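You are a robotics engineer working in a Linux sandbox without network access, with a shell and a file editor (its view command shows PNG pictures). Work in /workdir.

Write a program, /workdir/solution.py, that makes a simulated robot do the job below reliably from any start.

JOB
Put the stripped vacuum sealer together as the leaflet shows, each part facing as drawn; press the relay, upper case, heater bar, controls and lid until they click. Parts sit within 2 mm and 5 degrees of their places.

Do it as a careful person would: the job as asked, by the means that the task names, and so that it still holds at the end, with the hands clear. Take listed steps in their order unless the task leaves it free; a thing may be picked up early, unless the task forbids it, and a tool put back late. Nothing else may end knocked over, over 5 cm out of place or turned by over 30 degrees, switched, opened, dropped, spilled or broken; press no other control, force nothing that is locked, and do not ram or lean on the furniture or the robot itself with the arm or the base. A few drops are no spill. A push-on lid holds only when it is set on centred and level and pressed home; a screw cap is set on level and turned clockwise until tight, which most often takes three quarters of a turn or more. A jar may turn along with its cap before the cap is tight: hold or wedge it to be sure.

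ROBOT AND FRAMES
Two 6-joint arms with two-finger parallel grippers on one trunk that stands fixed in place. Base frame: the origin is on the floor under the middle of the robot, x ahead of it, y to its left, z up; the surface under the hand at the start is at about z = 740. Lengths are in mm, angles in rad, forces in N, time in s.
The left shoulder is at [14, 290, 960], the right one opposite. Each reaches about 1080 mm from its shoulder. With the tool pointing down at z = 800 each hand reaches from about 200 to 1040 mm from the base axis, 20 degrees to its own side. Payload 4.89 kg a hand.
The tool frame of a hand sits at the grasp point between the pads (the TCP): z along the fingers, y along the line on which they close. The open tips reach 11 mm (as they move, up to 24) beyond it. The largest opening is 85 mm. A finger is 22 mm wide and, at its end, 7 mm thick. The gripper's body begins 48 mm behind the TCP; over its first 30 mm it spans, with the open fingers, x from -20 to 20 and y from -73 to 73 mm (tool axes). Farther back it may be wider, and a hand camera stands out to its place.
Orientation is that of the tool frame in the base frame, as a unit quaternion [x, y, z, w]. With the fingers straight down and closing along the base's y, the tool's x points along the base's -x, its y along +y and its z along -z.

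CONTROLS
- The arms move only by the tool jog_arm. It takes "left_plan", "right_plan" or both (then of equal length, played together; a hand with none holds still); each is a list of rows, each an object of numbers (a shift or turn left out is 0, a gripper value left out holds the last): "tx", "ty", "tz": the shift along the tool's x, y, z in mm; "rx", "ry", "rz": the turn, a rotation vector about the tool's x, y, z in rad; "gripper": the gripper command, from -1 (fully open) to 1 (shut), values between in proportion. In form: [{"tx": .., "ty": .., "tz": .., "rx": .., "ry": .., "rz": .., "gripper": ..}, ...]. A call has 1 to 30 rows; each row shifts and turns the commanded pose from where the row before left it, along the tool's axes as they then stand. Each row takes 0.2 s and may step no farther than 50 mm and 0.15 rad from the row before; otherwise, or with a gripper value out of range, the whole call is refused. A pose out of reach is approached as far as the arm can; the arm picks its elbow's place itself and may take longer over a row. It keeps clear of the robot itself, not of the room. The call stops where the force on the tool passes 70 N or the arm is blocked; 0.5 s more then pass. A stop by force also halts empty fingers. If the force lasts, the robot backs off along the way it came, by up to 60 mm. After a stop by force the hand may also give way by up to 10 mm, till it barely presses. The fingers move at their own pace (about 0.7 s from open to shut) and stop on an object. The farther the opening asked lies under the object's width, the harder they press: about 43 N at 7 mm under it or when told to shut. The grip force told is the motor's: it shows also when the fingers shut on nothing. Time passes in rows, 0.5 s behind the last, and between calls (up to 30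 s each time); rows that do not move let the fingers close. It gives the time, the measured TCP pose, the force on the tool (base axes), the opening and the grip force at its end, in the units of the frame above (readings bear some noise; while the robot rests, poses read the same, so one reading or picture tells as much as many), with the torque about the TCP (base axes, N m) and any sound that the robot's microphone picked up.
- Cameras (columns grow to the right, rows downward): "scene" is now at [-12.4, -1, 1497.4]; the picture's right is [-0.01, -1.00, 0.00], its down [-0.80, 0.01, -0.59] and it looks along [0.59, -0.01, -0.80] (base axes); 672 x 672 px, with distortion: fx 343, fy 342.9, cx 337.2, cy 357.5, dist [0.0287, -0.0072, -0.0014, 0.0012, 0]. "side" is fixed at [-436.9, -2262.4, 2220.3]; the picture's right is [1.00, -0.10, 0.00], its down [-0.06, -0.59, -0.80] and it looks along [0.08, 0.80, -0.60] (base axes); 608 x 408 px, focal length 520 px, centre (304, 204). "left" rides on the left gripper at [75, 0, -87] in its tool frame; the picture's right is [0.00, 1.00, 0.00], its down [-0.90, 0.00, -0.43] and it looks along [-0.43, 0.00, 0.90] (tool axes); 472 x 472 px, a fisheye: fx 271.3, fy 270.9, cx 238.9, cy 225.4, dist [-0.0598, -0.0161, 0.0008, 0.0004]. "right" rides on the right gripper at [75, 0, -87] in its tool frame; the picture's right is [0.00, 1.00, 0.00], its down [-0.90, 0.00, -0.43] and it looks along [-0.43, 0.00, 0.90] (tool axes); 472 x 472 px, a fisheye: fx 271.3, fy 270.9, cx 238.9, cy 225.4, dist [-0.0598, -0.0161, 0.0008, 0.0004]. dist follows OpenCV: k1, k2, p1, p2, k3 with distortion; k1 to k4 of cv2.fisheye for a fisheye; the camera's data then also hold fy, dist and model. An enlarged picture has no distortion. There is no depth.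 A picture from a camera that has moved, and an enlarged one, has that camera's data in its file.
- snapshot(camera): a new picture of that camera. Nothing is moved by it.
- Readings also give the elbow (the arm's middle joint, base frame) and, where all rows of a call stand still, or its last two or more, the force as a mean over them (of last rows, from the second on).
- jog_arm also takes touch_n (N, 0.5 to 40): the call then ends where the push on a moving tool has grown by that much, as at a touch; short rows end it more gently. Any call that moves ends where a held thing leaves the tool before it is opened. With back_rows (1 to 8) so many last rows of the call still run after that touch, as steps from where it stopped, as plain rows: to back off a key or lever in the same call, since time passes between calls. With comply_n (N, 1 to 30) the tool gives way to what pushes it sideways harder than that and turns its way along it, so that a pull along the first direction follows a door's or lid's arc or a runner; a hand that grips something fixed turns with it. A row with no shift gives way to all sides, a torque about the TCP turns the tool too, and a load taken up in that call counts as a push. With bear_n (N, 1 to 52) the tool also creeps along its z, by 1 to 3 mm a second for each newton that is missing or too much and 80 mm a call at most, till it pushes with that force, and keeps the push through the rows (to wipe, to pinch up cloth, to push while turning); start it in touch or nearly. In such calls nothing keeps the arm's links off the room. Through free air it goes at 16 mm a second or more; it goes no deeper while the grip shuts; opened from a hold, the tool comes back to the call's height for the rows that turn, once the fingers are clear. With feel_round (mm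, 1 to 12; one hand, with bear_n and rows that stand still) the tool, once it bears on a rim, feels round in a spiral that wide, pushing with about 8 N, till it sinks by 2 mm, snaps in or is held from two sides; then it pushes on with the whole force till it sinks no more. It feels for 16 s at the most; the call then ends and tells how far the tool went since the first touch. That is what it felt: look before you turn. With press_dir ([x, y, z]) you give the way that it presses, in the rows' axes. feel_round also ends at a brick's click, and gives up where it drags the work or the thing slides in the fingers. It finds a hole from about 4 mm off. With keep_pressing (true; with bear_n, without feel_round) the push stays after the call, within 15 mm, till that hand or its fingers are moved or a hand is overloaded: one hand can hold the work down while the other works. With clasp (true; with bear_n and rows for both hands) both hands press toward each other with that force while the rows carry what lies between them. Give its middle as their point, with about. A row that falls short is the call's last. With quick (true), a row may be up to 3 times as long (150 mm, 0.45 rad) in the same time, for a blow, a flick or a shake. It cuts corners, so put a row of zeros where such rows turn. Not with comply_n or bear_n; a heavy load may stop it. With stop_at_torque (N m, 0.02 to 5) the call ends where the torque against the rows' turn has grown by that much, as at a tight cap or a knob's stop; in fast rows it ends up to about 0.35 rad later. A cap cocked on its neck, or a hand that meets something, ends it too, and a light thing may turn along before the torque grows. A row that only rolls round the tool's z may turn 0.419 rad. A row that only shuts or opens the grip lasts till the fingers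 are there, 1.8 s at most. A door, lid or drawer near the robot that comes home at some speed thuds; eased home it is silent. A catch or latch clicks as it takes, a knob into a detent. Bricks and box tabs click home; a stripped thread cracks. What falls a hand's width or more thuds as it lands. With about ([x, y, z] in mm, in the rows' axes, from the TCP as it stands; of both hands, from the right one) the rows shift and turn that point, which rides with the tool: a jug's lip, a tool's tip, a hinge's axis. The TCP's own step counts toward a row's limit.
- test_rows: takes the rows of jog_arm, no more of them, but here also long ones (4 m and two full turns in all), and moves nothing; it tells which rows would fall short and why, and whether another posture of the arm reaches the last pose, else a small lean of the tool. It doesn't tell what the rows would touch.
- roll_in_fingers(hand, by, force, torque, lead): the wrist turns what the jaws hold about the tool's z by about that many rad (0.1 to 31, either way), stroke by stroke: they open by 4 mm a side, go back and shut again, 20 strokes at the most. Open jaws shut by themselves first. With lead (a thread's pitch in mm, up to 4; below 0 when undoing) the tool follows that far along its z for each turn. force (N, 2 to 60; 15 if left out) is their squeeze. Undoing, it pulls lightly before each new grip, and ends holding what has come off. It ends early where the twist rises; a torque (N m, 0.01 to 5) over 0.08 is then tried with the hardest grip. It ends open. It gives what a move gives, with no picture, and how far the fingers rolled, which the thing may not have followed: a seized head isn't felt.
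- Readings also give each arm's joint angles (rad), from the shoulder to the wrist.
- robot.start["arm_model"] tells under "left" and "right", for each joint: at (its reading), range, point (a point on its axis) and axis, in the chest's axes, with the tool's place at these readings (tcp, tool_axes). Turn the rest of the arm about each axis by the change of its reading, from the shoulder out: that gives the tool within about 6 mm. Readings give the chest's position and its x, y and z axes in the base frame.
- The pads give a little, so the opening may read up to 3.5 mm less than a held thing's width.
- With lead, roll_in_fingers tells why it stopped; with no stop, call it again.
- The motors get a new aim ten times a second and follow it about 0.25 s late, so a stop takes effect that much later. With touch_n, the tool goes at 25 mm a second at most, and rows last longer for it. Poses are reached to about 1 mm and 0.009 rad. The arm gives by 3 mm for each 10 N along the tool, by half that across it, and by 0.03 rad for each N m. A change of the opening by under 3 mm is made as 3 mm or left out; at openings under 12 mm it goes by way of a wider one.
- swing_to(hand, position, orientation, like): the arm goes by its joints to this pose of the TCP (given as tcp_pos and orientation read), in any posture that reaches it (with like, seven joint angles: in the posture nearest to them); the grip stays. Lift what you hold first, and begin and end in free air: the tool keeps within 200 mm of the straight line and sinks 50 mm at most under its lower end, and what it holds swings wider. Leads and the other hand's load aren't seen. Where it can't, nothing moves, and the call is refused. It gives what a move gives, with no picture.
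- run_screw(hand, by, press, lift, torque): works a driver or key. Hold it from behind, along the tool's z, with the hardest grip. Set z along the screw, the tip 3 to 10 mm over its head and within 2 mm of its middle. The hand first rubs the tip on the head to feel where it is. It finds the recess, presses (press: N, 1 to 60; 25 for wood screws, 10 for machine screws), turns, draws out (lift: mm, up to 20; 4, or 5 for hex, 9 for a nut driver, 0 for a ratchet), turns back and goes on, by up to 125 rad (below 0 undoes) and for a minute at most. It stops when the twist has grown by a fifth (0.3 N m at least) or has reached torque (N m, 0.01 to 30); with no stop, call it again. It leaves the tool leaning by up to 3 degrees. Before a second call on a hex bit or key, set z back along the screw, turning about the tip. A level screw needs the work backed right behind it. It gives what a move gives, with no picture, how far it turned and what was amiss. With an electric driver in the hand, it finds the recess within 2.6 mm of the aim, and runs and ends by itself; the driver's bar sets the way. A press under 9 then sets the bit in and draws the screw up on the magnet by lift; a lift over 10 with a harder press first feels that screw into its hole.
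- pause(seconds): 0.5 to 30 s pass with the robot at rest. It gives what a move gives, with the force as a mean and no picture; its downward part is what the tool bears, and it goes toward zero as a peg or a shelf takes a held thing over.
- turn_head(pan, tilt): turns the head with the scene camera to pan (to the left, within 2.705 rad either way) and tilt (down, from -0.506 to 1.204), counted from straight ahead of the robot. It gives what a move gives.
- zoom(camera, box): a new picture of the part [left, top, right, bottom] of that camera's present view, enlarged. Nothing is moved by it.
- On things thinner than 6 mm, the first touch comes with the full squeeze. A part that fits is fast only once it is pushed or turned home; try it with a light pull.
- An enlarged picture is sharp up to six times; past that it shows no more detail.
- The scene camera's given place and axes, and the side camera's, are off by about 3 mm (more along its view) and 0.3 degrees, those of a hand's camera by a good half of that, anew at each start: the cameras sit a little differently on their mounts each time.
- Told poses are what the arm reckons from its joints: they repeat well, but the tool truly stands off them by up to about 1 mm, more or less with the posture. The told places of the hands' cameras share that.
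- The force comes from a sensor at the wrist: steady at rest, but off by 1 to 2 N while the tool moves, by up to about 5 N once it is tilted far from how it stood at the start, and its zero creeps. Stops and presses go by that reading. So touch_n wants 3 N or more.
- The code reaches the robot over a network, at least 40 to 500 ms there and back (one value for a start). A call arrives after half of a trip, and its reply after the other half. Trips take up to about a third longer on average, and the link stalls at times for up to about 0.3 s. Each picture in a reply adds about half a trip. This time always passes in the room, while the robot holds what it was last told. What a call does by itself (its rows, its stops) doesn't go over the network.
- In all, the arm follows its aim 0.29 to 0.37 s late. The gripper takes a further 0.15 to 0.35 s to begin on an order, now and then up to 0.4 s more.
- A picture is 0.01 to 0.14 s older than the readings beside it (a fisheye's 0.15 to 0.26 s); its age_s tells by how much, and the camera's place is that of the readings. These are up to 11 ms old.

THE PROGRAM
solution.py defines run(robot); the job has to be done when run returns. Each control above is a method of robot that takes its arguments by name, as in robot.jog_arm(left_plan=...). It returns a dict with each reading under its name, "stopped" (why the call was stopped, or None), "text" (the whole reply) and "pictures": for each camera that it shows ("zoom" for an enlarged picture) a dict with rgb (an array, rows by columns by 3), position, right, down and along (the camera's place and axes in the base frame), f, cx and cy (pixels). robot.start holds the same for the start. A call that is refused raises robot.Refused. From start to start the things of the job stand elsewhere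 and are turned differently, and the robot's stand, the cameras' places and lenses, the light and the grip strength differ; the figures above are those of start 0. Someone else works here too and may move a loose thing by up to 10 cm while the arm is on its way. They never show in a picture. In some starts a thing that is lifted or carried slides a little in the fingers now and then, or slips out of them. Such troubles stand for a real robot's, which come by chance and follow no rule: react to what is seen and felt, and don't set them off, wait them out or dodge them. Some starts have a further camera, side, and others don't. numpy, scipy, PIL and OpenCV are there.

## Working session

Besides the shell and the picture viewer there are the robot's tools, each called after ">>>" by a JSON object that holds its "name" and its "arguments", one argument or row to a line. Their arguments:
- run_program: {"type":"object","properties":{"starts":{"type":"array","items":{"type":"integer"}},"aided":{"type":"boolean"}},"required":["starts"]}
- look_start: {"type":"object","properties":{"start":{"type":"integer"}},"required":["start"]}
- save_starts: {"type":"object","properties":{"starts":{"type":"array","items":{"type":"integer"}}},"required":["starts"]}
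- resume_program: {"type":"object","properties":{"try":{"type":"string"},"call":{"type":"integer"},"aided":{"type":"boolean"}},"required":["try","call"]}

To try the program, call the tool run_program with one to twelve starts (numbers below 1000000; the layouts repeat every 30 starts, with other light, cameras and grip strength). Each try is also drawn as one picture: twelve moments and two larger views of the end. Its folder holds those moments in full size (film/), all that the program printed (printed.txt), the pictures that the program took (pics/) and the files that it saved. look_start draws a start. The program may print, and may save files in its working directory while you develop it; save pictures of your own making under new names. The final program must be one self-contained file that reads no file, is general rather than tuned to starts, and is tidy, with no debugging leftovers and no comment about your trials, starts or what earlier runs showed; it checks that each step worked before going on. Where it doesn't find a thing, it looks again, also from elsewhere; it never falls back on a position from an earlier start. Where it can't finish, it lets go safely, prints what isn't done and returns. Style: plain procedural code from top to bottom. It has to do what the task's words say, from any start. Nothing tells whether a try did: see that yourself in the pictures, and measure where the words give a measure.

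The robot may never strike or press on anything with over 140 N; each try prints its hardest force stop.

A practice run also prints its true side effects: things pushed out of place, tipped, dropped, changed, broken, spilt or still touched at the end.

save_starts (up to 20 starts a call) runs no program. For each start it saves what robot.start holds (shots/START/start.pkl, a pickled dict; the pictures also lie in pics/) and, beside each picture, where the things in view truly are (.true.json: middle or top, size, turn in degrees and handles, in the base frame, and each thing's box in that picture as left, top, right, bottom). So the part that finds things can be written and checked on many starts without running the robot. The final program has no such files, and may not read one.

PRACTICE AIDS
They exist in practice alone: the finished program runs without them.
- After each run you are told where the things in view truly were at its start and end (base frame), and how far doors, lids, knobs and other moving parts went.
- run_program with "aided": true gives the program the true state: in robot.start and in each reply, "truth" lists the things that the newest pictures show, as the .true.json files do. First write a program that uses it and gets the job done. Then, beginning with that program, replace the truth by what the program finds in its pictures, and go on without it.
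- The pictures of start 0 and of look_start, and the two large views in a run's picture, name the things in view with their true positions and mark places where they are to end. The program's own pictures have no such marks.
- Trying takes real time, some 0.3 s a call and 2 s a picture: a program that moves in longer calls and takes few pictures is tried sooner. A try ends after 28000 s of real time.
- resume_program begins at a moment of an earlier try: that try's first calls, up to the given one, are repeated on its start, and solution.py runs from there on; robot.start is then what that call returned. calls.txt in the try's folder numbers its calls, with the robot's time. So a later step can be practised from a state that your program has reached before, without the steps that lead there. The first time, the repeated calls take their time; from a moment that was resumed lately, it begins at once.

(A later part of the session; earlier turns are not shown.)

```bash
cd /workdir; cat src/b_parts.py; cat src/d_hand.py; cat dev/hook.py; cat dev/tuck.sh
```

```text
# ---------------------------------------------------------------- the sealer's parts
# Each part has its origin in the middle of its foot. In a case, x runs to the right and y to the rear.

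FLOOR, DECK, RIDGE = 6.0, 22.0, 42.0
POCKETS = [(-94, 40, 46, 36), (0, 40, 84, 28), (90, 40, 22, 18), (100, -25, 18, 18), (48, -25, 20, 15)]
RIDGE_HOLES = [(-30, 42, 44.8, 20.8)] + [(x, 42, 20.8, 14.8) for x in (32, 67, 102)]
DECK_HOLES = [(0, -55, 200.8, 10.8)] + [(s * x, y, a, b) for s in (-1, 1) for x, y, a, b in
                                        ((85, 7, 15, 7), (111, -30, 5.8, 12.8), (129, -30, 12.8, 24.8))]


def lower_case():
    pieces = hollow(0, 0, 280, 132, 274.4, 126.4, 0, 20, 'dark', FLOOR) + [
        block(0, 0, 280, 132, 0, FLOOR, 'dark', drawn=False)]
    for x, y, length, width in POCKETS:
        pieces += [dict(edges=block(x, y, length + 6.8, width + 6.8, FLOOR, 12)['edges']),
                   lines(oblong(x, y, length + 3, width + 3, 12)),
                   *recess(x, y, length + 0.8, width + 0.8, FLOOR, 11),
                   *slab(x, y, length + 6.8, width + 6.8, FLOOR, 11.5, [(x, y, length + 2, width + 2)],
                         'white' if x == 48 else 'dark')]
    for s in (-1, 1):
        pieces += [drum(-52 + 42 * s, -25 + 11 * s, [(FLOOR, 4.8), (11, 4.8)], 'dark'),
                   drum(-52 + 42 * s, -25 + 11 * s, [(11, 2), (17, 2), (19, 0.6)], 'dark'),
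                   drum(-52 + 42 * s, -25 - 11 * s, [(FLOOR, 3.8), (11, 3.8)], 'dark')]
        pieces += [prism([oblong(133 * s, y, a, a, z) for a, z in ((8, FLOOR), (8, 23), (3, 28))], 'dark')
                   for y in (-59, 59)]
    return pieces


def upper_case():
    outline = [(-66, 0), (-66, DECK), (15, DECK), (15, RIDGE), (66, RIDGE), (66, 0)]
    wide, narrow = (0, -21, 200.8, 36.8), (0, -21, 180.8, 16.8)
    pieces = [block(0, 0, 280, 132, 0, DECK - 8, 'white', drawn=False), lines(oblong(0, 0, 280, 132, 0)),
              drum(-97, 42, [(RIDGE, 3), (51, 3), (52, 2)], 'white')]
    pieces += [lines([(140 * s, y, z) for y, z in outline], False, (0.7 * s, 0, 0.7)) for s in (-1, 1)]
    pieces += [lines([(-140, y, z), (140, y, z)], False) for y, z in outline[1:-1]]
    pieces += [edge for hole in RIDGE_HOLES for edge in recess(*hole, RIDGE - 6, RIDGE)]
    pieces += [edge for hole in DECK_HOLES for edge in recess(*hole, DECK - 8, DECK)]
    return (pieces + recess(*wide, DECK - 4, DECK) + recess(*narrow, DECK - 8, DECK - 4)
            + slab(0, 0, 280, 132, DECK - 8, DECK - 4, DECK_HOLES + [narrow], 'white')
            + slab(0, 0, 280, 132, DECK - 4, DECK, DECK_HOLES + [wide], 'white')
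            + slab(0, 40.5, 280, 51, DECK, RIDGE, RIDGE_HOLES, 'white')
            + [block(0, 40.5, 280, 51, DECK, RIDGE - 6, 'white', drawn=False)])


def rounded(piece):
    """A piece with soft edges, of which only the outline shows."""
    return dict(piece, edges=piece['edges'] * np.r_[np.ones(12), 0])


def nipple(x, low):
    return drum(x, 0, [(low, 2.5), (34, 2.5), (35, 1.5)])


def both(make):
    return make(-1) + make(1)


def lid():
    return [rounded(block(0, 0, 233.2, 56.2, 14.2, 25.4, 'dark', 1.7, 1.7, 1.7))] + both(lambda s: [
        rounded(block(85 * s, 33, 13.4, 14, 15.4, 22.4, 'dark', 0.8, 0.8, 0.8)),
        block(85 * s, 37.3, 14, 6, 0, 16.4, 'dark', 0.8), block(111 * s, 0.5, 5, 12, 0, 14.2, 'dark', 0.8)])


def key(colour):
    top = np.array(oblong(0, 0, 19.6, 13.6, 13.8))
    return [rounded(block(0, 0, 20, 14, 0, 14, colour, 1.2, 0.5, 0.6))] + [
        lines([start, end], False, unit(np.cross(end - start, UP))) for start, end in zip(top, np.roll(top, -1, 0))]


def gasket(squash=1.0):
    return hollow(0, 0, 199.4, 35.4 * squash, 186, 22 * squash, 0, 11.8, 'black')


SHAPES = {
    'lower case': lower_case(),
    'upper case': upper_case(),
    'valve': [block(0, 0, 22, 18, 0, 26.5, 'red', 1.2), block(0, 0, 22.2, 18.2, 11.5, 17, 'orange'), nipple(0, 26.5)],
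    'pump': [block(0, 0, 84, 28, 0, 5, 'black', 1.2), block(27, 0, 30, 27.6, 5, 27, 'black', head=0.6),
             drum(0, 17.3, [(-38.6, 12.4), (12, 12.4)], 'metal', True), nipple(30, 27)],
    'transformer': [block(0, 0, 46, 36, 0, 8.5, 'black', 1.2), block(0, 0, 46, 17.6, 8.5, 38, 'dark'),
                    block(0, 0, 29.4, 35.6, 9, 33, 'yellow', 1.3, 1.3, 1.3)],
    'pipe': [drum(0, 12, [(-30, 5), (30, 5)], 'teal', True)] + both(
        lambda s: [drum(30 * s, 0, [(0, 6.5), (17, 6.5)], 'teal')]),
    'filter': [drum(0, 0, [(0, 7.8), (1.2, 9), (20, 9)], 'cream')],
    'relay': [block(0, 0, 20, 15, 0, 20, 'purple', 1.2)],
    'board': [block(0, 0, 100, 36, 0, 1.6, 'green'), block(0, 0, 24, 24, 1.6, 16, 'green')] + both(lambda s: [
        circle(42 * s, 11 * s, 1.6, 2.5), drum(30 * s, -8 * s, [(1.6, 4), (12.6, 4)], 'black'),
        block(24 * s, 8 * s, 10, 6, 1.6, 2.4, 'black')]),
    'tray': [dict(edges=rounded(block(0, 0, 180, 16, 0, 14, None, 0.8, 0.7))['edges']),
             lines(oblong(0, 0, 173.2, 10.4, 13.4)),
             *slab(0, 0, 178.6, 14.6, 0.8, 13.5, [(0, 0, 174.8, 10.8)], 'sky'),
             block(0, 0, 178, 14, 0, 2, 'sky', drawn=False)],
    'heater': [block(0, 0, 200, 10, 0, 12, 'brown', 0.8), block(0, 0, 194, 2.8, 12, 12.1)],
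    'gasket': gasket(),
    'knob': [drum(0, 0, [(0, 10.8), (1.2, 12), (14, 12)], 'metal')],
    'catch': [block(0, 0, 12, 24, 0, 18, 'grey', 1.2, 0.5, 0.5)],
    'display': [block(0, 0, 44, 20, 0, 14, 'black', 1.2), block(0, 0, 36, 14, 14, 14.1, 'wine')],
    'green key': key('green'),
    'orange key': key('orange'),
    'blue key': key('blue'),
    'lid': lid(),
}
SYMMETRY = {'lower case': 1, 'upper case': 1, 'pump': 1, 'lid': 1, 'filter': 32, 'knob': 32}
PLAIN = ('relay', 'catch', 'filter', 'knob', 'green key', 'orange key', 'blue key')  # only a chamfer marks the foot
SAME_FROM_ABOVE = PLAIN + ('pipe',)  # whether they stand on their foot or on their head
MODELS = {kind: dict(shape(pieces), kind=kind, symmetry=SYMMETRY.get(kind, 2)) for kind, pieces in SHAPES.items()}


# ---------------------------------------------------------------- the hand and arm
# The hand's shape is given in its tool frame.

SIDE = {'left': 1, 'right': -1}
TURN_STEP = np.radians(0.5)
BALL = unit(box_points(np.zeros(3), np.ones(3), 0.9))
PAD_WIDTH, PAD_LENGTH, PAD_THICK, PAD_CORNER = 21.8, 37.2, 6.62, 4.6


def tip(opening):
    """How far the fingertips reach beyond the TCP."""
    return np.sqrt(57.5 ** 2 - (opening / 2 - 5.6) ** 2) - 33.2


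def hand_boxes(opening):
    """Pads, their backs, knuckles, links, palm, body and camera, each as (x, y, length, width, low, high)."""
    end, half = tip(opening), opening / 2
    finger = [(PAD_WIDTH, half, half + PAD_THICK, end - PAD_LENGTH, end),
              (15, half + PAD_THICK, half + 13.5, end - 38, end - 8),
              (27, half + 3, half + 34, end - 55, end - 38), (38, 0.6 * half + 3, 70, -100, end - 55)]
    return ([(0, s * (inner + outer) / 2, length, outer - inner, low, high)
             for s in (-1, 1) for length, inner, outer, low, high in finger]
            + [(0, 0, 40, 60, -92, -48), (0, 0, 80, 80, -200, -74), (80, 0, 38, 30, -125, -83)])


@lru_cache(64)
def hand_model(opening):
    """The fingers, with those edges of the pads that the hand's camera sees."""
    x, end, root = PAD_WIDTH / 2, tip(opening), tip(opening) - PAD_LENGTH
    bend, rim = end - PAD_CORNER, end - 0.725 * PAD_CORNER
    pieces = [block(*box, drawn=False) for box in hand_boxes(opening)[:-2]]
    for s in (-1, 1):
        inner, layer, outer = s * (opening / 2 + np.array([0, 1.6, PAD_THICK]))
        pieces += [lines([(x, y, root), (x, y, bend)], False, (1, 0, 0)) for y in (inner, layer, outer)]
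        pieces += 3 * [lines([(x, inner, z), (x, outer, z)], False, (1, 0, 0)) for z in (root, rim)]
        pieces += [lines([(x - PAD_CORNER, inner, end), (PAD_CORNER - x, inner, end)], False, (0, -s, 0)),
                   lines([(-x, inner, bend), (-x, inner, root)], False, (0, -s, 0))]
    return shape(pieces)


@lru_cache(64)
def hand_points(opening):
    return np.vstack([box_points(np.array([x, y, (low + high) / 2]), np.array([length, width, high - low]),
                                 8 if high > 0 else 18) for x, y, length, width, low, high in hand_boxes(opening)])


def tool_pose(place, yaw, tilt=0.0):
    """A pose with the fingers down, closing along a level line; a positive tilt raises the camera's side."""
    return pose(place, spin((0, 0, yaw)) @ np.diag([-1.0, 1, -1]) @ spin((0, tilt, 0)))


def yaw_and_tilt(frame):
    return np.arctan2(-frame[0, 1], frame[1, 1]), np.arctan2(frame[2, 0], -frame[2, 2])


def shoulder(hand):
    return np.array([60, 420 * SIDE[hand], 960])


def wrist(hand, frame):
    """For a tool pose: the wrist's three joints, how far the arm is stretched, and the last joint's roll."""
    base = shoulder(hand)
    outer = frame[:3, 3] - 242 * frame[:3, 2]
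    out = (outer - base)[:2]
    heading = np.arctan2(out[1], out[0]) + SIDE[hand] * np.arcsin(133.3 / max(np.linalg.norm(out), 134))
    across = np.array([-np.sin(heading), np.cos(heading), 0])
    axis = unit(np.cross(frame[:3, 2], across))
    inner = outer - 100 * axis
    forearm = inner + 133.3 * SIDE[hand] * across
    return dict(joints=np.array([outer, inner, forearm]), stretch=np.linalg.norm(forearm - base),
                roll=np.arctan2(-axis @ frame[:3, 1], -axis @ frame[:3, 0]))


def wrist_points(hand, frame):
    return (wrist(hand, frame)['joints'][:, None] + 75 * BALL).reshape(-1, 3)


def between(hand, start, end, pace, turn):
    """Evenly spaced poses up to the end pose; the yaw goes round the way that the wrist allows."""
    first, last = (np.r_[frame[:3, 3], yaw_and_tilt(frame), spin_of(inverse(tool_pose(0, *yaw_and_tilt(frame))) @ frame)]
                   for frame in (start, end))
    change = last - first
    change[3] += 2 * np.pi * np.round((wrist(hand, end)['roll'] - wrist(hand, start)['roll'] - change[3]) / (2 * np.pi))
    count = int(max(np.linalg.norm(change[:3]) / pace, (np.hypot(*change[3:5]) + np.linalg.norm(change[5:])) / turn)) + 1
    return [tool_pose(step[:3], *step[3:5]) @ pose(axes=spin(step[5:]))
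            for step in np.linspace(first, first + change, count + 1)[1:]]


def rows_through(hand, start, frames, pace, turn):
    path = [start]
    for frame in frames:
        path += between(hand, path[-1], frame, pace, turn)
    return [dict(zip(('tx', 'ty', 'tz', 'rx', 'ry', 'rz'), map(float, np.r_[step[:3, 3], spin_of(step)])))
            for step in (inverse(a) @ b for a, b in zip(path, path[1:]))]


# ---------------------------------------------------------------- moving and looking
# The job is a dict that holds the robot, its newest readings and all that has been found out.


class Hitch(Exception):
    """A step did not come off and has to be taken again."""


def here(job, hand):
    return pose(job['read'][hand + '_tcp_pos'], Rotation.from_quat(job['read'][hand + '_orientation']).as_matrix())


def aimed(job, hand):
    """The hand's pose, with the orientation that it was last given unless it has strayed from that."""
    now = here(job, hand)
    if np.linalg.norm(spin_of(job['aim'][hand].T @ now[:3, :3])) > 0.025:
        job['aim'][hand] = now[:3, :3]
    return pose(now[:3, 3], job['aim'][hand])


def width(job, hand):
    return job['read'][hand + '_width']


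def borne(job, hand):
    """The weight on the resting hand."""
    return -job['robot'].pause(seconds=1.5)[hand + '_contact_force'][2]


def raised(frame, by):
    return flat(0, 0, by) @ frame


def jog(job, hand, rows, **options):
    """Play the rows; tells why they were stopped, if they were."""
    for first in range(0, len(rows), 30):
        reply = job['robot'].jog_arm(**{hand + '_plan': rows[first:first + 30]}, **options)
        job['read'].update(reply)
        job['clicks'] += any(line.startswith('heard') and ('snap' in line or 'click' in line)
                             for line in reply['text'].splitlines())
        if reply['stopped']:
            return reply['stopped']
    return None


def finger_row(opening):
    return dict(gripper=float(np.clip(1 - opening / 42.5, -1, 1)))


def grip(job, hand, opening):
    jog(job, hand, [finger_row(opening)])


def move(job, hand, frames, opening=None, pace=45, settle=False, **options):
    rows = rows_through(hand, aimed(job, hand), frames, pace, 0.13)
    if opening is not None:
        rows[0].update(finger_row(opening))
    stopped = jog(job, hand, rows + [{}] * (2 * settle), **options)
    if not stopped:
        job['aim'][hand] = frames[-1][:3, :3]
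    return stopped


def in_reach(job, hand, frames):
    rows = rows_through(hand, aimed(job, hand), frames, 90, 0.3)
    return 'fall short' not in job['robot'].test_rows(**{hand + '_plan': rows[:30]})['text']


def shift(job, hand, by, **options):
    """Go straight by whole millimetres, which is the step in which the arm settles."""
    return move(job, hand, [pose(np.round(by)) @ aimed(job, hand)], **options)


def trim(job, hand, frame, point=(0, 0, 0), **options):
    """A small move to a pose in the arm's own steps, which brings a point of the tool frame nearest to its place."""
    now, start = here(job, hand), aimed(job, hand)
    turn = spin(np.round(spin_of(frame @ inverse(now)) / TURN_STEP) * TURN_STEP)
    by = carry(frame, point) - turn @ now[:3, :3] @ point - now[:3, 3]
    return move(job, hand, [pose(start[:3, 3] + np.round(by), turn @ start[:3, :3])], **options)


def lens_pixels(lens, camera, points):
    """Where points lie in a camera's whole, distorted picture."""
    local = carry(inverse(camera), points).reshape(-1, 1, 3)
    local[..., 2] = np.maximum(local[..., 2], 1)
    matrix = np.array([[lens['f'], 0, lens['cx']], [0, lens.get('fy', lens['f']), lens['cy']], [0, 0, 1]])
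    model = cv2.fisheye if lens.get('model') == 'fisheye' else cv2
    bend = np.array(lens.get('dist', np.zeros(4)), float)
    return model.projectPoints(local, np.zeros(3), np.zeros(3), matrix, bend)[0][:, 0]


def enlarge(job, camera, middle, side):
    size = np.array(job['lens'][camera]['rgb'].shape[1::-1])
    side = int(np.clip(side, size.min() / 6 + 1, 0.72 * size.min()))
    left, top = (int(n) for n in np.clip(middle - side / 2, 0, size - side))
    return job['robot'].zoom(camera=camera, box=[left, top, left + side, top + side])['pictures']['zoom']


def look(job, hand, points, margin):
    """An enlarged view from the hand's camera that takes in the points and a margin round them."""
    camera = here(job, hand) @ job['mount'][hand]
    spread = np.vstack([points + margin * way for way in np.array([(1, 0, 0), (-1, 0, 0), (0, 1, 0), (0, -1, 0)])])
    lens = job['lens'][hand]
    pixels = np.clip(lens_pixels(lens, camera, spread), 0, lens['rgb'].shape[1::-1])
    low, high = pixels.min(0), pixels.max(0)
    return make_view(enlarge(job, hand, (low + high) / 2, max(high - low)), camera)


def is_long(model):
    return model['size'][0] > 150


def is_broad(model):
    return bool(is_long(model) and model['size'][1] > 30)


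def study(job, hand, model, frame, margin):
    """Enlarged views of a part: of all of it and, if it is long, of the end under the camera."""
    corners = box_corners(model, frame)
    nearest = np.argsort(np.linalg.norm(corners - (here(job, hand) @ job['mount'][hand])[:3, 3], axis=1))[:4]
    return [look(job, hand, corners, margin)] + ([look(job, hand, corners[nearest], 18)] if is_long(model) else [])


def fingers(job, hand):
    return hand_model(width(job, hand)), here(job, hand)


def calibrate(job, hand):
    """Find where the hand's camera truly sits by looking at the pads, and its tint by looking at the table."""
    picture = job['lens'][hand] = job['robot'].snapshot(camera=hand)['pictures'][hand]
    job['mount'][hand] = told = inverse(here(job, hand)) @ camera_frame(picture)
    job['cast'][hand] = colour_cast(picture['rgb'][40:240, 100:-100])
    model, tool = fingers(job, hand)
    views = [look(job, hand, carry(tool, model['points'][s * model['points'][:, 1] > 0]), 5) for s in (-1, 1)]
    found, merit = refine(views, model, tool, (5, 5, 6, 0.004, 0.004, 0.004))
    if merit > 0.7:
        job['mount'][hand] = inverse(found) @ tool @ told
    return merit > 0.7


# ======== dev instrumentation
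import warnings as _w; _w.simplefilter('ignore')
import pickle as _pk, time as _tm, traceback as _tb, sys as _sys
np.set_printoptions(precision=2, suppress=True, linewidth=250)
_L = open('log.txt', 'w', buffering=1); _V = []; _J = {}; _T0 = _tm.time()
def _log(*a): print(*a, file=_L)
def _p(F):
    if F is None: return None
    return '[%.1f %.1f %.1f | %.1f %.1f %.1f]' % (*F[:3, 3], *np.degrees(Rotation.from_matrix(F[:3, :3]).as_euler('xyz')))
def _wrap(name, after=None, before=None):
    f = globals()[name]
    def g(*a, **k):
        if before: before(*a, **k)
        r = f(*a, **k)
        if after: after(r, *a, **k)
        return r
    globals()[name] = g
_N = [0]
class _Rob:
    def __init__(s, r): s._r = r; s.start = r.start; s.Refused = r.Refused
    def __getattr__(s, n):
        def g(*a, **k):
            _N[0] += 1
            r = getattr(s._r, n)(*a, **k)
            if r.get('truth'): _J['truth'] = r['truth']
            return r
        return g
def _ajog(r, job, hand, rows, **o):
    R = job['read']; F = here(job, hand); y, t = yaw_and_tilt(F)
    txt = [l for l in R['text'].split('\n') if not l.startswith(('left_', 'right_', 't:', 'chest', 'head', 'truth')) and l.strip() and 'joints allow' not in l]
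    txt = ['TOUCH' + l[14:18] if 'changed by as much' in l else l for l in txt]
    _log('   #%d t%.0f %s n%d %s -> %s y%.1f t%.1f F%s w%.1f/%.0f %s' % (_N[0], R['t'], hand[0], len(rows), o or '', F[:3, 3].round(1), np.degrees(y), np.degrees(t), R[hand + '_contact_force'], R[hand + '_width'], R[hand + '_gripper_force'], ' | '.join(txt)[:600]))
_wrap('jog', _ajog)
def _who():
    f = _sys._getframe(3)
    return f.f_back.f_code.co_name if f.f_code.co_name in ('study', 'glance') else f.f_code.co_name
def _aview(v, *a, **k):
    v['id'] = len(_V); v['fits'] = []
    _V.append(dict(id=v['id'], tag=_who() + ':' + _J.get('kind', ''), jpg=cv2.imencode('.png' if v['rgb'].shape[0] < 500 else '.jpg', v['rgb'])[1], frame=v['frame'], f=v['f'], centre=v['centre'], fits=v['fits'], truth=_J.get('truth'), call=_N[0], done=len(_J['job']['done'])))
    if len(a) > 1 and a[1] in SIDE: _V[-1].update(tool=here(a[0], a[1]), width=width(a[0], a[1]), hand=a[1])
_wrap('look', _aview); _wrap('head_view', _aview)
def _afit(r, views, model, frame, *a):
    nm = ([k for k, m in MODELS.items() if m is model] + ['built' if 'symmetry' in model else 'gasket' if model['size'][0] > 199 else 'hand'])[0]
    f = _sys._getframe(2)
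    while f.f_code.co_name in ('<genexpr>', 'g'): f = f.f_back
    who = f.f_code.co_name
    for v in views: v['fits'].append((nm, frame, r[0], r[1], who))
    _log('     best v%d %s %s m%.2f d%s' % (views[0]['id'], who, nm, r[1], _p(pose(carry(r[0], model['middle']) - carry(frame, model['middle']), (r[0] @ inverse(frame))[:3, :3]))))
_wrap('refine', _afit)
def _asight(r, view, sheet, model, *a, **k):
    if _sys._getframe(2).f_code.co_name not in ('survey', 'stray_sightings'): _log('     sightings v%d' % view['id'], ['%.2f' % x for x, _ in r])
_wrap('sightings', _asight)
_wrap('stray_sightings', lambda r, job, view, sheet, thing, *a: _log('     sightings v%d' % view['id'], ['%.2f' % x for x, _ in r[:6]], r and _p(r[0][1]), [(t['centre'], t['yaw'], t['tilt']) for t in _J.get('truth', []) if thing['kind'] in t['name']]))
def _asurvey(r, job, *a):
    _log(' survey', a[:1], '; '.join('%s %s' % (t['kind'], None if t['pose'] is None else '%s' % middle_of(job, t)[:2].round()) for t in [job['case'], *job['loose']]))
    _V[-1].update(things=[(t['kind'], t['pose']) for t in placed_things(job)], clutter=job['clutter'])
_wrap('survey', _asurvey)
_wrap('build', None, lambda job: _J.update(job=job))
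_wrap('calibrate', lambda r, job, hand: _log(' calibrate', hand, r, _p(job['mount'][hand]), job['cast'][hand]))
_wrap('locate', lambda r, job, hand, thing, *a: _log('  located', thing['kind'], _p(thing['pose']), middle_of(job, thing)))
_wrap('best_plan', lambda r, *a: _log('  plan', *{k: (round(float(v), 1) if isinstance(v, float) else v) for k, v in r.items() if k != 'hold'}.values()))
_wrap('take', lambda r, job, *a: _log('  held', _p(job['load']['held']), 'vs plan', _p(job['load']['held'] @ r['hold'])))
_wrap('put_down', lambda r, job, seat, *a: _log('  put down'))
_wrap('still_to_go', lambda r, job, seat: _sys._getframe(2).f_code.co_name in ('insert', 'sink') and _J.get('stg') != _N[0] and (_J.update(stg=_N[0]) or _log('      to go %.1f' % r, 'off', (inverse(job['case']['pose']) @ gripped(job))[:2, 3] - seat['place'][:2])))
_wrap('triangulate', lambda r, job, hand, thing, first, sheet, frames: (_V[-1].update(expected=frames[0], found=[(0, r)], first=first['id'], case=job['case']['pose']), _log('  triangulated', _p(r), carry(r, MODELS[thing['kind']]['middle']))))
_wrap('all_in_place', lambda r, job: _log('  HITCH? all in place', r))
_wrap('make_room', lambda r, job, thing, *a: _log('  no push'))
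_wrap('believe', lambda r, job, thing, *a: _log('  believe', _p(thing['pose'])))
_wrap('borne', lambda r, *a: _log('     borne %.1f' % r))
_wrap('press', lambda r, *a: _log('  proud %.1f' % r))
_wrap('corner_cuts', lambda r, *a: r > 0 and _J.get('cut') != round(r, 2) and (_J.update(cut=round(r, 2)) or _log('     cuts %.2f' % r)))
def _bpart(job, seat):
    _J['kind'] = seat['kind']; _log('== %s (call %d, %.0f s real)' % (seat['kind'], _N[0], _tm.time() - _T0))
    _J.setdefault('states', {})[_N[0]] = _pk.dumps({k: v for k, v in job.items() if k not in ('robot', 'read', 'built')})
_wrap('fit_part', None, _bpart)
_hinit = Hitch.__init__
Hitch.__init__ = lambda s, m: (_log(' HITCH', m), _hinit(s, m))[1]
_run = run
def run(robot):
    try:
        _run(_Rob(robot))
    except Exception:
        _log(_tb.format_exc()); print(_tb.format_exc()[-400:])
    _log('end %.0f s real, %d calls, %d views' % (_tm.time() - _T0, _N[0], len(_V)))
    _pk.dump(dict(views=_V, states=_J.get('states')), open('log.pkl', 'wb'))
k=$1; shift
for d in "$@"; do awk -v k=$k -v d=${d#runs/} '/^== /{p=($2==k); if(p)printf "\n%s:",substr(d,1,11)} p&&/to go/{gsub(/[\[\]]/," ");printf " %s(%s,%s)",$3,$5,$6} p&&/proud/{printf " P%s",$2} p&&/touch_n.: 15/{match($0,/ y-?[0-9.]+ t-?[0-9.]+ F[^w]*/);printf " %s{%s}%s",$3,substr($0,RSTART+1,RLENGTH-2),($0~/TOUCH/?"T":"")}' $d/log.txt; done | sed 's/, /,/g' | cut -c1-230
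```

```bash
cd /workdir; bash dev/tuck.sh tray runs/035_* runs/038_* runs/039_* runs/040_*; awk '/^== /{p=($2=="tray")} p' runs/040_start22/log.txt | cut -c1-220 | head -70
```

```text
035_start10: l{y77.1 t-1.1 F[-0.5,6.4,1.3]} 1.1(0.34,0.19) 0.1(0.28,0.1) P-0.6 P-0.7
035_start11: l{y-99.4 t0.2 F[-0.9,-4.1,0.3]} 2.0(-1.16,-0.18) 1.2(-1.19,0.01) 1.1(-1.34,0.15) P-0.2 P0.1
035_start12: l{y89.0 t0.1 F[-0.4,6.2,0.7]} 1.3(0.32,-0.15) 0.2(0.47,-0.3) P0.1 P-0.2
035_start14: l{y-36.3 t0.0 F[-0.5,1.0,4.2]} 3.3(1.82,-0.61) 3.5(1.63,-0.41) 2.3(2.02,0.25) P0.7 P4.3 l{y-36.5 t-0.3 F[3.2,0.2,-0.1]} 1.7(1.7,0.38) 0.2(1.55,0.2) P0.5 P0.3
035_start15: l{y27.5 t-0.6 F[1.8,1.6,5.5]} 2.5(-0.67,0.32) 2.5(-0.69,0.2) 2.5(-0.68,0.2) P0.5 P0.5
038_start16: l{y24.6 t-0.4 F[2.6,-0.9,1.5]} 1.3(0.85,-0.3) 0.3(1.06,-0.5) P0.1 P0.1
038_start18: l{y-86.9 t-0.6 F[-0.7,-3.3,-0.3]} 1.2(-0.97,0.21) 0.1(-0.67,0.29) P-0.0 P-0.0
038_start19: l{y67.6 t0.1 F[-0.8,4.8,2.0]} 0.7(1.24,-0.22) 0.0(1.28,-0.28) P-0.1 P-0.4
039_start17: l{y25.7 t-0.8 F[4.4,1.6,0.1]} 1.1(-1.,-0.36) -0.0(-0.99,-0.75) P-0.5 P-0.6
039_start18: l{y-86.9 t-0.7 F[-0.4,-3.1,-0.6]} 1.0(-1.17,0.18) 0.4(-1.,0.32) P-0.0 P-0.0
040_start20: l{y-83.3 t-0.4 F[-0.1,-3.3,-0.5]} 1.9(1.11,-0.34) -0.2(1.32,-0.27) P-0.3 P-0.1
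040_start21: l{y68.4 t-0.6 F[2.1,3.8,-0.9]} 1.0(1.05,0.34) -0.1(1.11,-0.05) P-0.1 P-0.2
040_start22: l{y-95.4 t0.6 F[-0.9,0.4,4.6]} 2.1(-2.59,-0.2) 2.1(-2.38,-0.29) 2.1(-2.29,-0.09) P3.6 P-0.2 l{y-95.9 t-0.3 F[0.0,1.6,8.1]} 3.9(-2.35,0.08) 3.9(-2.03,-0.1) 3.9(-1.95,0.22) l{y-95.5 t-0.1 F[0.1,-3.8,0.7]} 1.3(-1.09,-0.6
040_start23: l{y-73.9 t-0.2 F[-2.1,-4.2,0.9]} 1.2(-1.34,0.28) -0.1(-1.28,0.47) P-0.3 P-0.1
040_start24: l{y-1.5 t-1.0 F[-2.0,0.9,4.5]} 1.9(1.29,0.7) 2.0(1.05,0.7) 2.4(0.88,0.49) P4.5 P0.5 l{y-1.7 t-0.1 F[2.7,0.4,-0.8]} 1.9(1.5,0.03) 0.2(1.32,0.33) P0.4 P0.3
== tray (call 263, 527 s real)
  plan 2.7 left 16 30 seat
   #265 t552 l n17  -> [826.7 385.4 882.8] y-3.1 t0.2 F[0.1, -1.3, 0.3] w70.5/0 
     sightings v63 ['0.71', '0.49', '0.36']
     best v64 locate tray m0.79 d[-0.1 -0.1 0.0 | -0.0 -0.0 0.0]
     best v64 locate tray m0.79 d[-0.1 -1.5 0.0 | -0.0 -0.0 -1.3]
  located tray [826.3 388.4 740.0 | -0.0 0.0 176.3] [826.29 388.44 747.  ]
  plan 2.7 left 16 30 seat
   #270 t558 l n6  -> [825.9 388.3 811.9] y-4.0 t-0.1 F[-0.4, -0.1, 1.0] w30.4/0 
   #271 t562 l n13 {'touch_n': 8} -> [825.9 388.3 771.2] y-4.0 t-0.1 F[0.8, 0.1, 0.6] w30.4/0 
   #272 t563 l n1  -> [825.9 388.3 771.4] y-4.0 t-0.1 F[0.7, 0.0, 0.7] w16.0/43 
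     best v66 close_on tray m0.68 d[-0.3 -0.1 -0.0 | -0.0 -0.0 0.3]
  held [-0.0 -0.2 31.4 | 180.0 0.1 -0.3] vs plan [-0.1 -0.2 -0.3 | -0.0 0.1 -0.3]
   #276 t569 l n17  -> [701.2  42.2 854.1] y-95.6 t0.0 F[0.3, -0.1, -0.1] w16.0/43 
     best v68 refit_case built m0.70 d[0.4 -0.0 0.0 | 0.0 -0.0 0.1]
   #278 t574 l n14 {'touch_n': 6} -> [705.4  42.  818.1] y-95.6 t0.1 F[0.1, 0.0, 0.3] w16.0/43 
     best v69 refit_load tray m0.73 d[0.3 -0.1 -0.1 | -0.1 -0.1 -0.1]
     best v69 refit_load tray m0.77 d[0.3 0.2 -1.3 | -1.2 0.2 -0.2]
     best v69 refit_load tray m0.76 d[0.2 0.2 -1.5 | -1.3 0.2 -0.1]
     best v69 refit_case built m0.71 d[-0.3 0.2 0.0 | -0.0 -0.0 -0.1]
   #281 t576 l n1  -> [703.2  41.  818.1] y-95.1 t0.1 F[0.0, -0.5, 0.3] w16.0/42 
   #282 t578 l n1  -> [704.5  41.  818. ] y-95.1 t0.2 F[0.0, -0.4, 0.6] w16.0/42 
   #283 t579 l n1  -> [703.4  41.9 818. ] y-95.1 t-0.4 F[0.3, 0.0, 0.5] w16.0/42 
   #285 t590 l n46 {'touch_n': 15} -> [703.9  43.8 807.5] y-95.4 t0.6 F[-0.9, 0.4, 4.6] w16.0/43 
      to go 2.1 off [-2.59 -0.2 ]
   #286 t592 l n14 {'touch_n': 10} -> [703.7  43.6 807.5] y-95.4 t0.6 F[0.5, 0.1, 2.2] w16.0/43 TOUCH 8 (
      to go 2.1 off [-2.38 -0.29]
   #287 t596 l n19 {'touch_n': 20} -> [703.9  43.5 807.5] y-95.3 t0.6 F[0.6, -0.2, 1.8] w16.0/43 TOUCH 13 
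      to go 2.1 off [-2.29 -0.09]
   #288 t597 l n1  -> [703.9  43.7 806.4] y-95.3 t0.0 F[-0.2, 0.0, 0.3] w23.6/0 
   #289 t598 l n1  -> [703.8  43.6 831.6] y-95.3 t0.0 F[-0.1, -0.2, 0.1] w23.6/0 
   #290 t600 l n1  -> [703.8  43.7 831.7] y-95.3 t0.0 F[0.1, -0.2, -0.2] w0.0/36 
   #291 t602 l n5  -> [711.  123.4 823.4] y-95.3 t0.0 F[0.3, -0.6, 0.5] w0.0/36 
   #292 t606 l n20 {'touch_n': 8} -> [711.1 123.3 815.6] y-95.3 t0.0 F[-0.7, -0.5, 2.2] w0.0/35 TOUCH 13 
   #293 t607 l n1  -> [710.6 123.5 831.7] y-95.3 t0.0 F[0.2, -0.4, -0.1] w0.0/36 
  proud 3.6
   #294 t608 l n1  -> [710.6 123.4 831.8] y-95.3 t0.0 F[0.3, -0.5, -0.4] w0.0/36 
   #295 t610 l n7  -> [695.8 -40.6 822.5] y-95.3 t0.0 F[-0.2, -0.9, 0.6] w0.0/36 
   #296 t614 l n19 {'touch_n': 8} -> [695.9 -40.5 811.8] y-95.3 t0.0 F[0.5, -0.9, 2.0] w0.0/34 TOUCH 18 
   #297 t616 l n1  -> [696.3 -40.  831.2] y-95.3 t0.0 F[0.3, 0.3, -0.5] w0.0/36 
  proud -0.2
 HITCH the tray is not home
   #298 t617 l n2  -> [697.  -39.8 890.7] y-95.3 t0.0 F[0.2, -0.1, 0.1] w0.0/36 
  plan 70.4 left 16.0 30.0 fetch
   #300 t620 l n6  -> [703.4  41.5 853.9] y-95.3 t0.0 F[0.1, -1.1, 0.2] w30.0/0 
   #301 t624 l n13 {'touch_n': 8} -> [703.8  41.1 813.3] y-95.3 t0.0 F[0.0, 0.0, 0.4] w30.0/0 
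     borne -0.4
   #303 t628 l n7 {'touch_n': 4} -> [703.4  41.7 806.1] y-95.3 t0.0 F[0.5, -0.5, 0.4] w30.0/0 
   #304 t630 l n1  -> [703.4  41.7 806. ] y-95.3 t0.0 F[0.6, -0.5, 0.3] w16.0/45 
     best v71 close_on tray m0.78 d[0.2 2.0 0.2 | 0.5 -0.0 0.0]
   #307 t633 l n6  -> [703.5  42.  825.6] y-95.3 t0.0 F[0.3, -0.5, -0.4] w16.0/45 
     borne 0.4
   #309 t638 l n5  -> [703.8  41.8 866.2] y-95.3 t0.0 F[0.4, -0.4, -0.6] w16.0/45 
  held [1.9 0.1 30.1 | 180.0 0.5 -0.0] vs plan [1.6 0.1 -1.6 | -0.0 0.5 -0.0]
   #311 t643 l n17  -> [522.4 225.9 818.7] y-5.8 t-0.7 F[0.5, -0.7, 0.4] w16.0/45 
   #312 t645 l n7 {'touch_n': 8} -> [521.6 225.1 800.1] y-5.8 t-0.7 F[0.2, -0.2, 0.3] w16.0/45 
   #314 t654 l n42 {'touch_n': 4} -> [522.4 224.6 770.2] y-5.7 t-1.0 F[0.9, -1.0, 1.9] w16.0/45 TOUCH 5 (
   #315 t656 l n1  -> [521.5 224.9 769.2] y-5.7 t-0.4 F[0.6, -0.6, 0.3] w29.6/0 
   #316 t657 l n2  -> [521.6 224.7 814.7] y-5.7 t-0.4 F[0.0, -0.2, -0.2] w29.6/0 
  put down
  plan 2.5 left 16 30 seat
   #318 t660 l n6  -> [520.8 224.4 881.9] y-5.7 t0.1 F[0.0, -0.5, 0.1] w69.5/0 
     sightings v73 ['0.70', '0.61', '0.49', '0.49', '0.47', '0.41'] [520.8 224.8 740.0 | -0.0 0.0 174.3] []
     best v74 locate tray m0.76 d[-0.2 -0.0 0.0 | -0.0 -0.0 0.0]
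     best v74 locate tray m0.87 d[-0.3 0.0 0.0 | -0.0 -0.0 -0.0]
     best v74 locate tray m0.64 d[-0.2 -2.3 0.0 | -0.0 -0.0 -0.8]
     best v74 locate tray m0.87 d[-0.3 0.9 0.0 | -0.0 -0.0 -1.2]
     best v74 locate tray m0.62 d[0.2 2.2 0.0 | -0.0 -0.0 0.8]
     best v74 locate tray m0.61 d[-0.0 -0.4 0.0 | -0.0 -0.0 0.9]
  located tray [520.6 224.8 740.0 | -0.0 0.0 174.3] [520.61 224.8  747.  ]
```

```bash
cd /workdir; bash dev/tuck.sh gasket runs/035_* runs/038_* runs/039_* runs/040_*; grep -n "^== tray" runs/035_start14/log.txt runs/040_start2[24]/log.txt; cat dev/res.py; cat dev/ed.py
```

```text
035_start10: l{y76.9 t-0.5 F[-0.8,3.4,3.4]} 0.4(0.76,0.32) 0.1(0.77,0.24) P-1.3 P-1.0
035_start11: l{y-99.4 t-0.2 F[0.0,-3.6,0.1]} 0.8(-1.24,-0.13) 0.0(-1.14,-0.12) P-0.7 P-0.5
035_start12: l{y-91.0 t-0.5 F[-0.4,-2.6,-0.7]} 0.7(-0.78,0.49) -0.1(-0.86,0.31) P-0.4 P-0.4
035_start14: l{y-36.3 t-0.5 F[3.4,-2.1,-0.5]} 0.7(0.42,0.29) -0.1(0.45,0.08) P0.1 P-0.2
035_start15: l{y27.7 t-0.2 F[3.8,1.9,0.7]} 0.5(-0.69,0.43) -0.1(-0.68,0.1) P-0.1 P-0.1
038_start16: l{y25.0 t-0.7 F[2.5,1.3,0.6]} 0.9(0.82,-0.21) -0.4(0.83,0.19) P-0.1 P-0.2
038_start18: l{y-86.7 t-0.5 F[0.0,0.8,1.9]} 1.7(-1.89,0.28) 1.4(-1.73,0.33) -1.4(-2.1,0.54) P3.3 P-0.3 l{y-86.4 t-0.1 F[0.3,0.0,3.2]} 1.7(-2.43,0.26) 1.6(-2.45,0.3) -1.3(-2.01,0.23) P3.3 P-0.4 l{y-86.6 t-0.2 F[0.8,-6.4,0.2]} 1.0(-
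038_start19: l{y68.1 t-0.3 F[0.8,4.1,1.5]} 0.5(0.75,0.63) 0.2(0.75,0.63) P-0.8 P-0.8
039_start17: l{y25.7 t-0.8 F[3.3,1.3,0.4]} 1.3(-0.37,-0.39) 0.3(-0.19,-0.54) P-1.0 P-0.9
039_start18: l{y-86.8 t-0.6 F[-0.1,-2.8,2.4]} -0.0(-0.78,-0.11) -0.0(-0.76,-0.21) P-0.7 P-0.5
040_start20: l{y-83.4 t-0.4 F[-0.5,-2.5,1.2]} 0.8(0.9,-0.49) 0.1(0.81,-0.72) P-0.8 P-0.9
040_start21: l{y68.4 t-0.4 F[0.7,1.9,0.0]} 0.4(0.78,0.39) -0.1(0.65,0.44) P-0.7 P-0.6
040_start22: l{y84.0 t-0.7 F[0.4,3.8,1.8]} 1.3(0.85,0.23) -0.4(1.05,0.63) P-0.9 P-0.9
040_start23: l{y-73.7 t-0.1 F[-1.0,-1.4,1.5]} 0.4(-0.7,0.18) -0.1(-0.72,0.34) P-0.7 P-0.7
040_start24: l{y-1.6 t0.2 F[0.0,0.5,0.3]} 0.4(0.75,0.56) -0.4(0.67,0.61) P-0.1 P-0.4
runs/035_start14/log.txt:278:== tray (call 222, 461 s real)
runs/040_start22/log.txt:328:== tray (call 263, 527 s real)
runs/040_start24/log.txt:294:== tray (call 236, 499 s real)
# usage: res.py RUN:CALL ...  -> appends to solution.py a begin() that resumes from the saved job state (chosen by the robot's time)
import sys,glob,pickle,base64,zlib,re
out={}
for a in sys.argv[1:]:
    run,call=a.split(':');call=int(call);d=glob.glob(f'/workdir/runs/{run}*')[0]
    st=pickle.loads(pickle.load(open(d+'/log.pkl','rb'))['states'][call])
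    for k,l in st['lens'].items(): st['lens'][k]=dict(l,rgb=l['rgb'].shape)
    if 'foreign' not in st: st['foreign']=st.pop('backdrop')
    t=[float(m[2]) for m in re.finditer(r'#(\d+) t(\d+) ',open(d+'/log.txt').read()) if int(m[1])<=call][-1]
    out[t]=(call,base64.b64encode(zlib.compress(pickle.dumps(st))).decode())
open('/workdir/solution.py','a').write(f'''
import base64 as _b64, zlib as _zl
_STATES = {out!r}
def begin(job):
    _N[0], b = _STATES[min(_STATES, key=lambda t: abs(t - job['read']['t']))]
    job.update(_pk.loads(_zl.decompress(_b64.b64decode(b))))
    for l in job['lens'].values(): l['rgb'] = np.zeros(l['rgb'], np.uint8)
    build(job)
''')
print(list(out))
def sub(f,a,b,n=1):
    f='/workdir/'+f;s=open(f).read()
    assert s.count(a)==n,(f,a,s.count(a))
    open(f,'w').write(s.replace(a,b))
def between(f,a,b,new):
    f='/workdir/'+f;s=open(f).read();i=s.index(a);j=s.index(b,i) if b else len(s)
    open(f,'w').write(s[:i]+new+s[j:])
A,B,C,D,T,F,G,H='src/a_geom.py','src/b_parts.py','src/c_find.py','src/d_hand.py','src/e_table.py','src/f_pick.py','src/g_seat.py','dev/hook.py'
```

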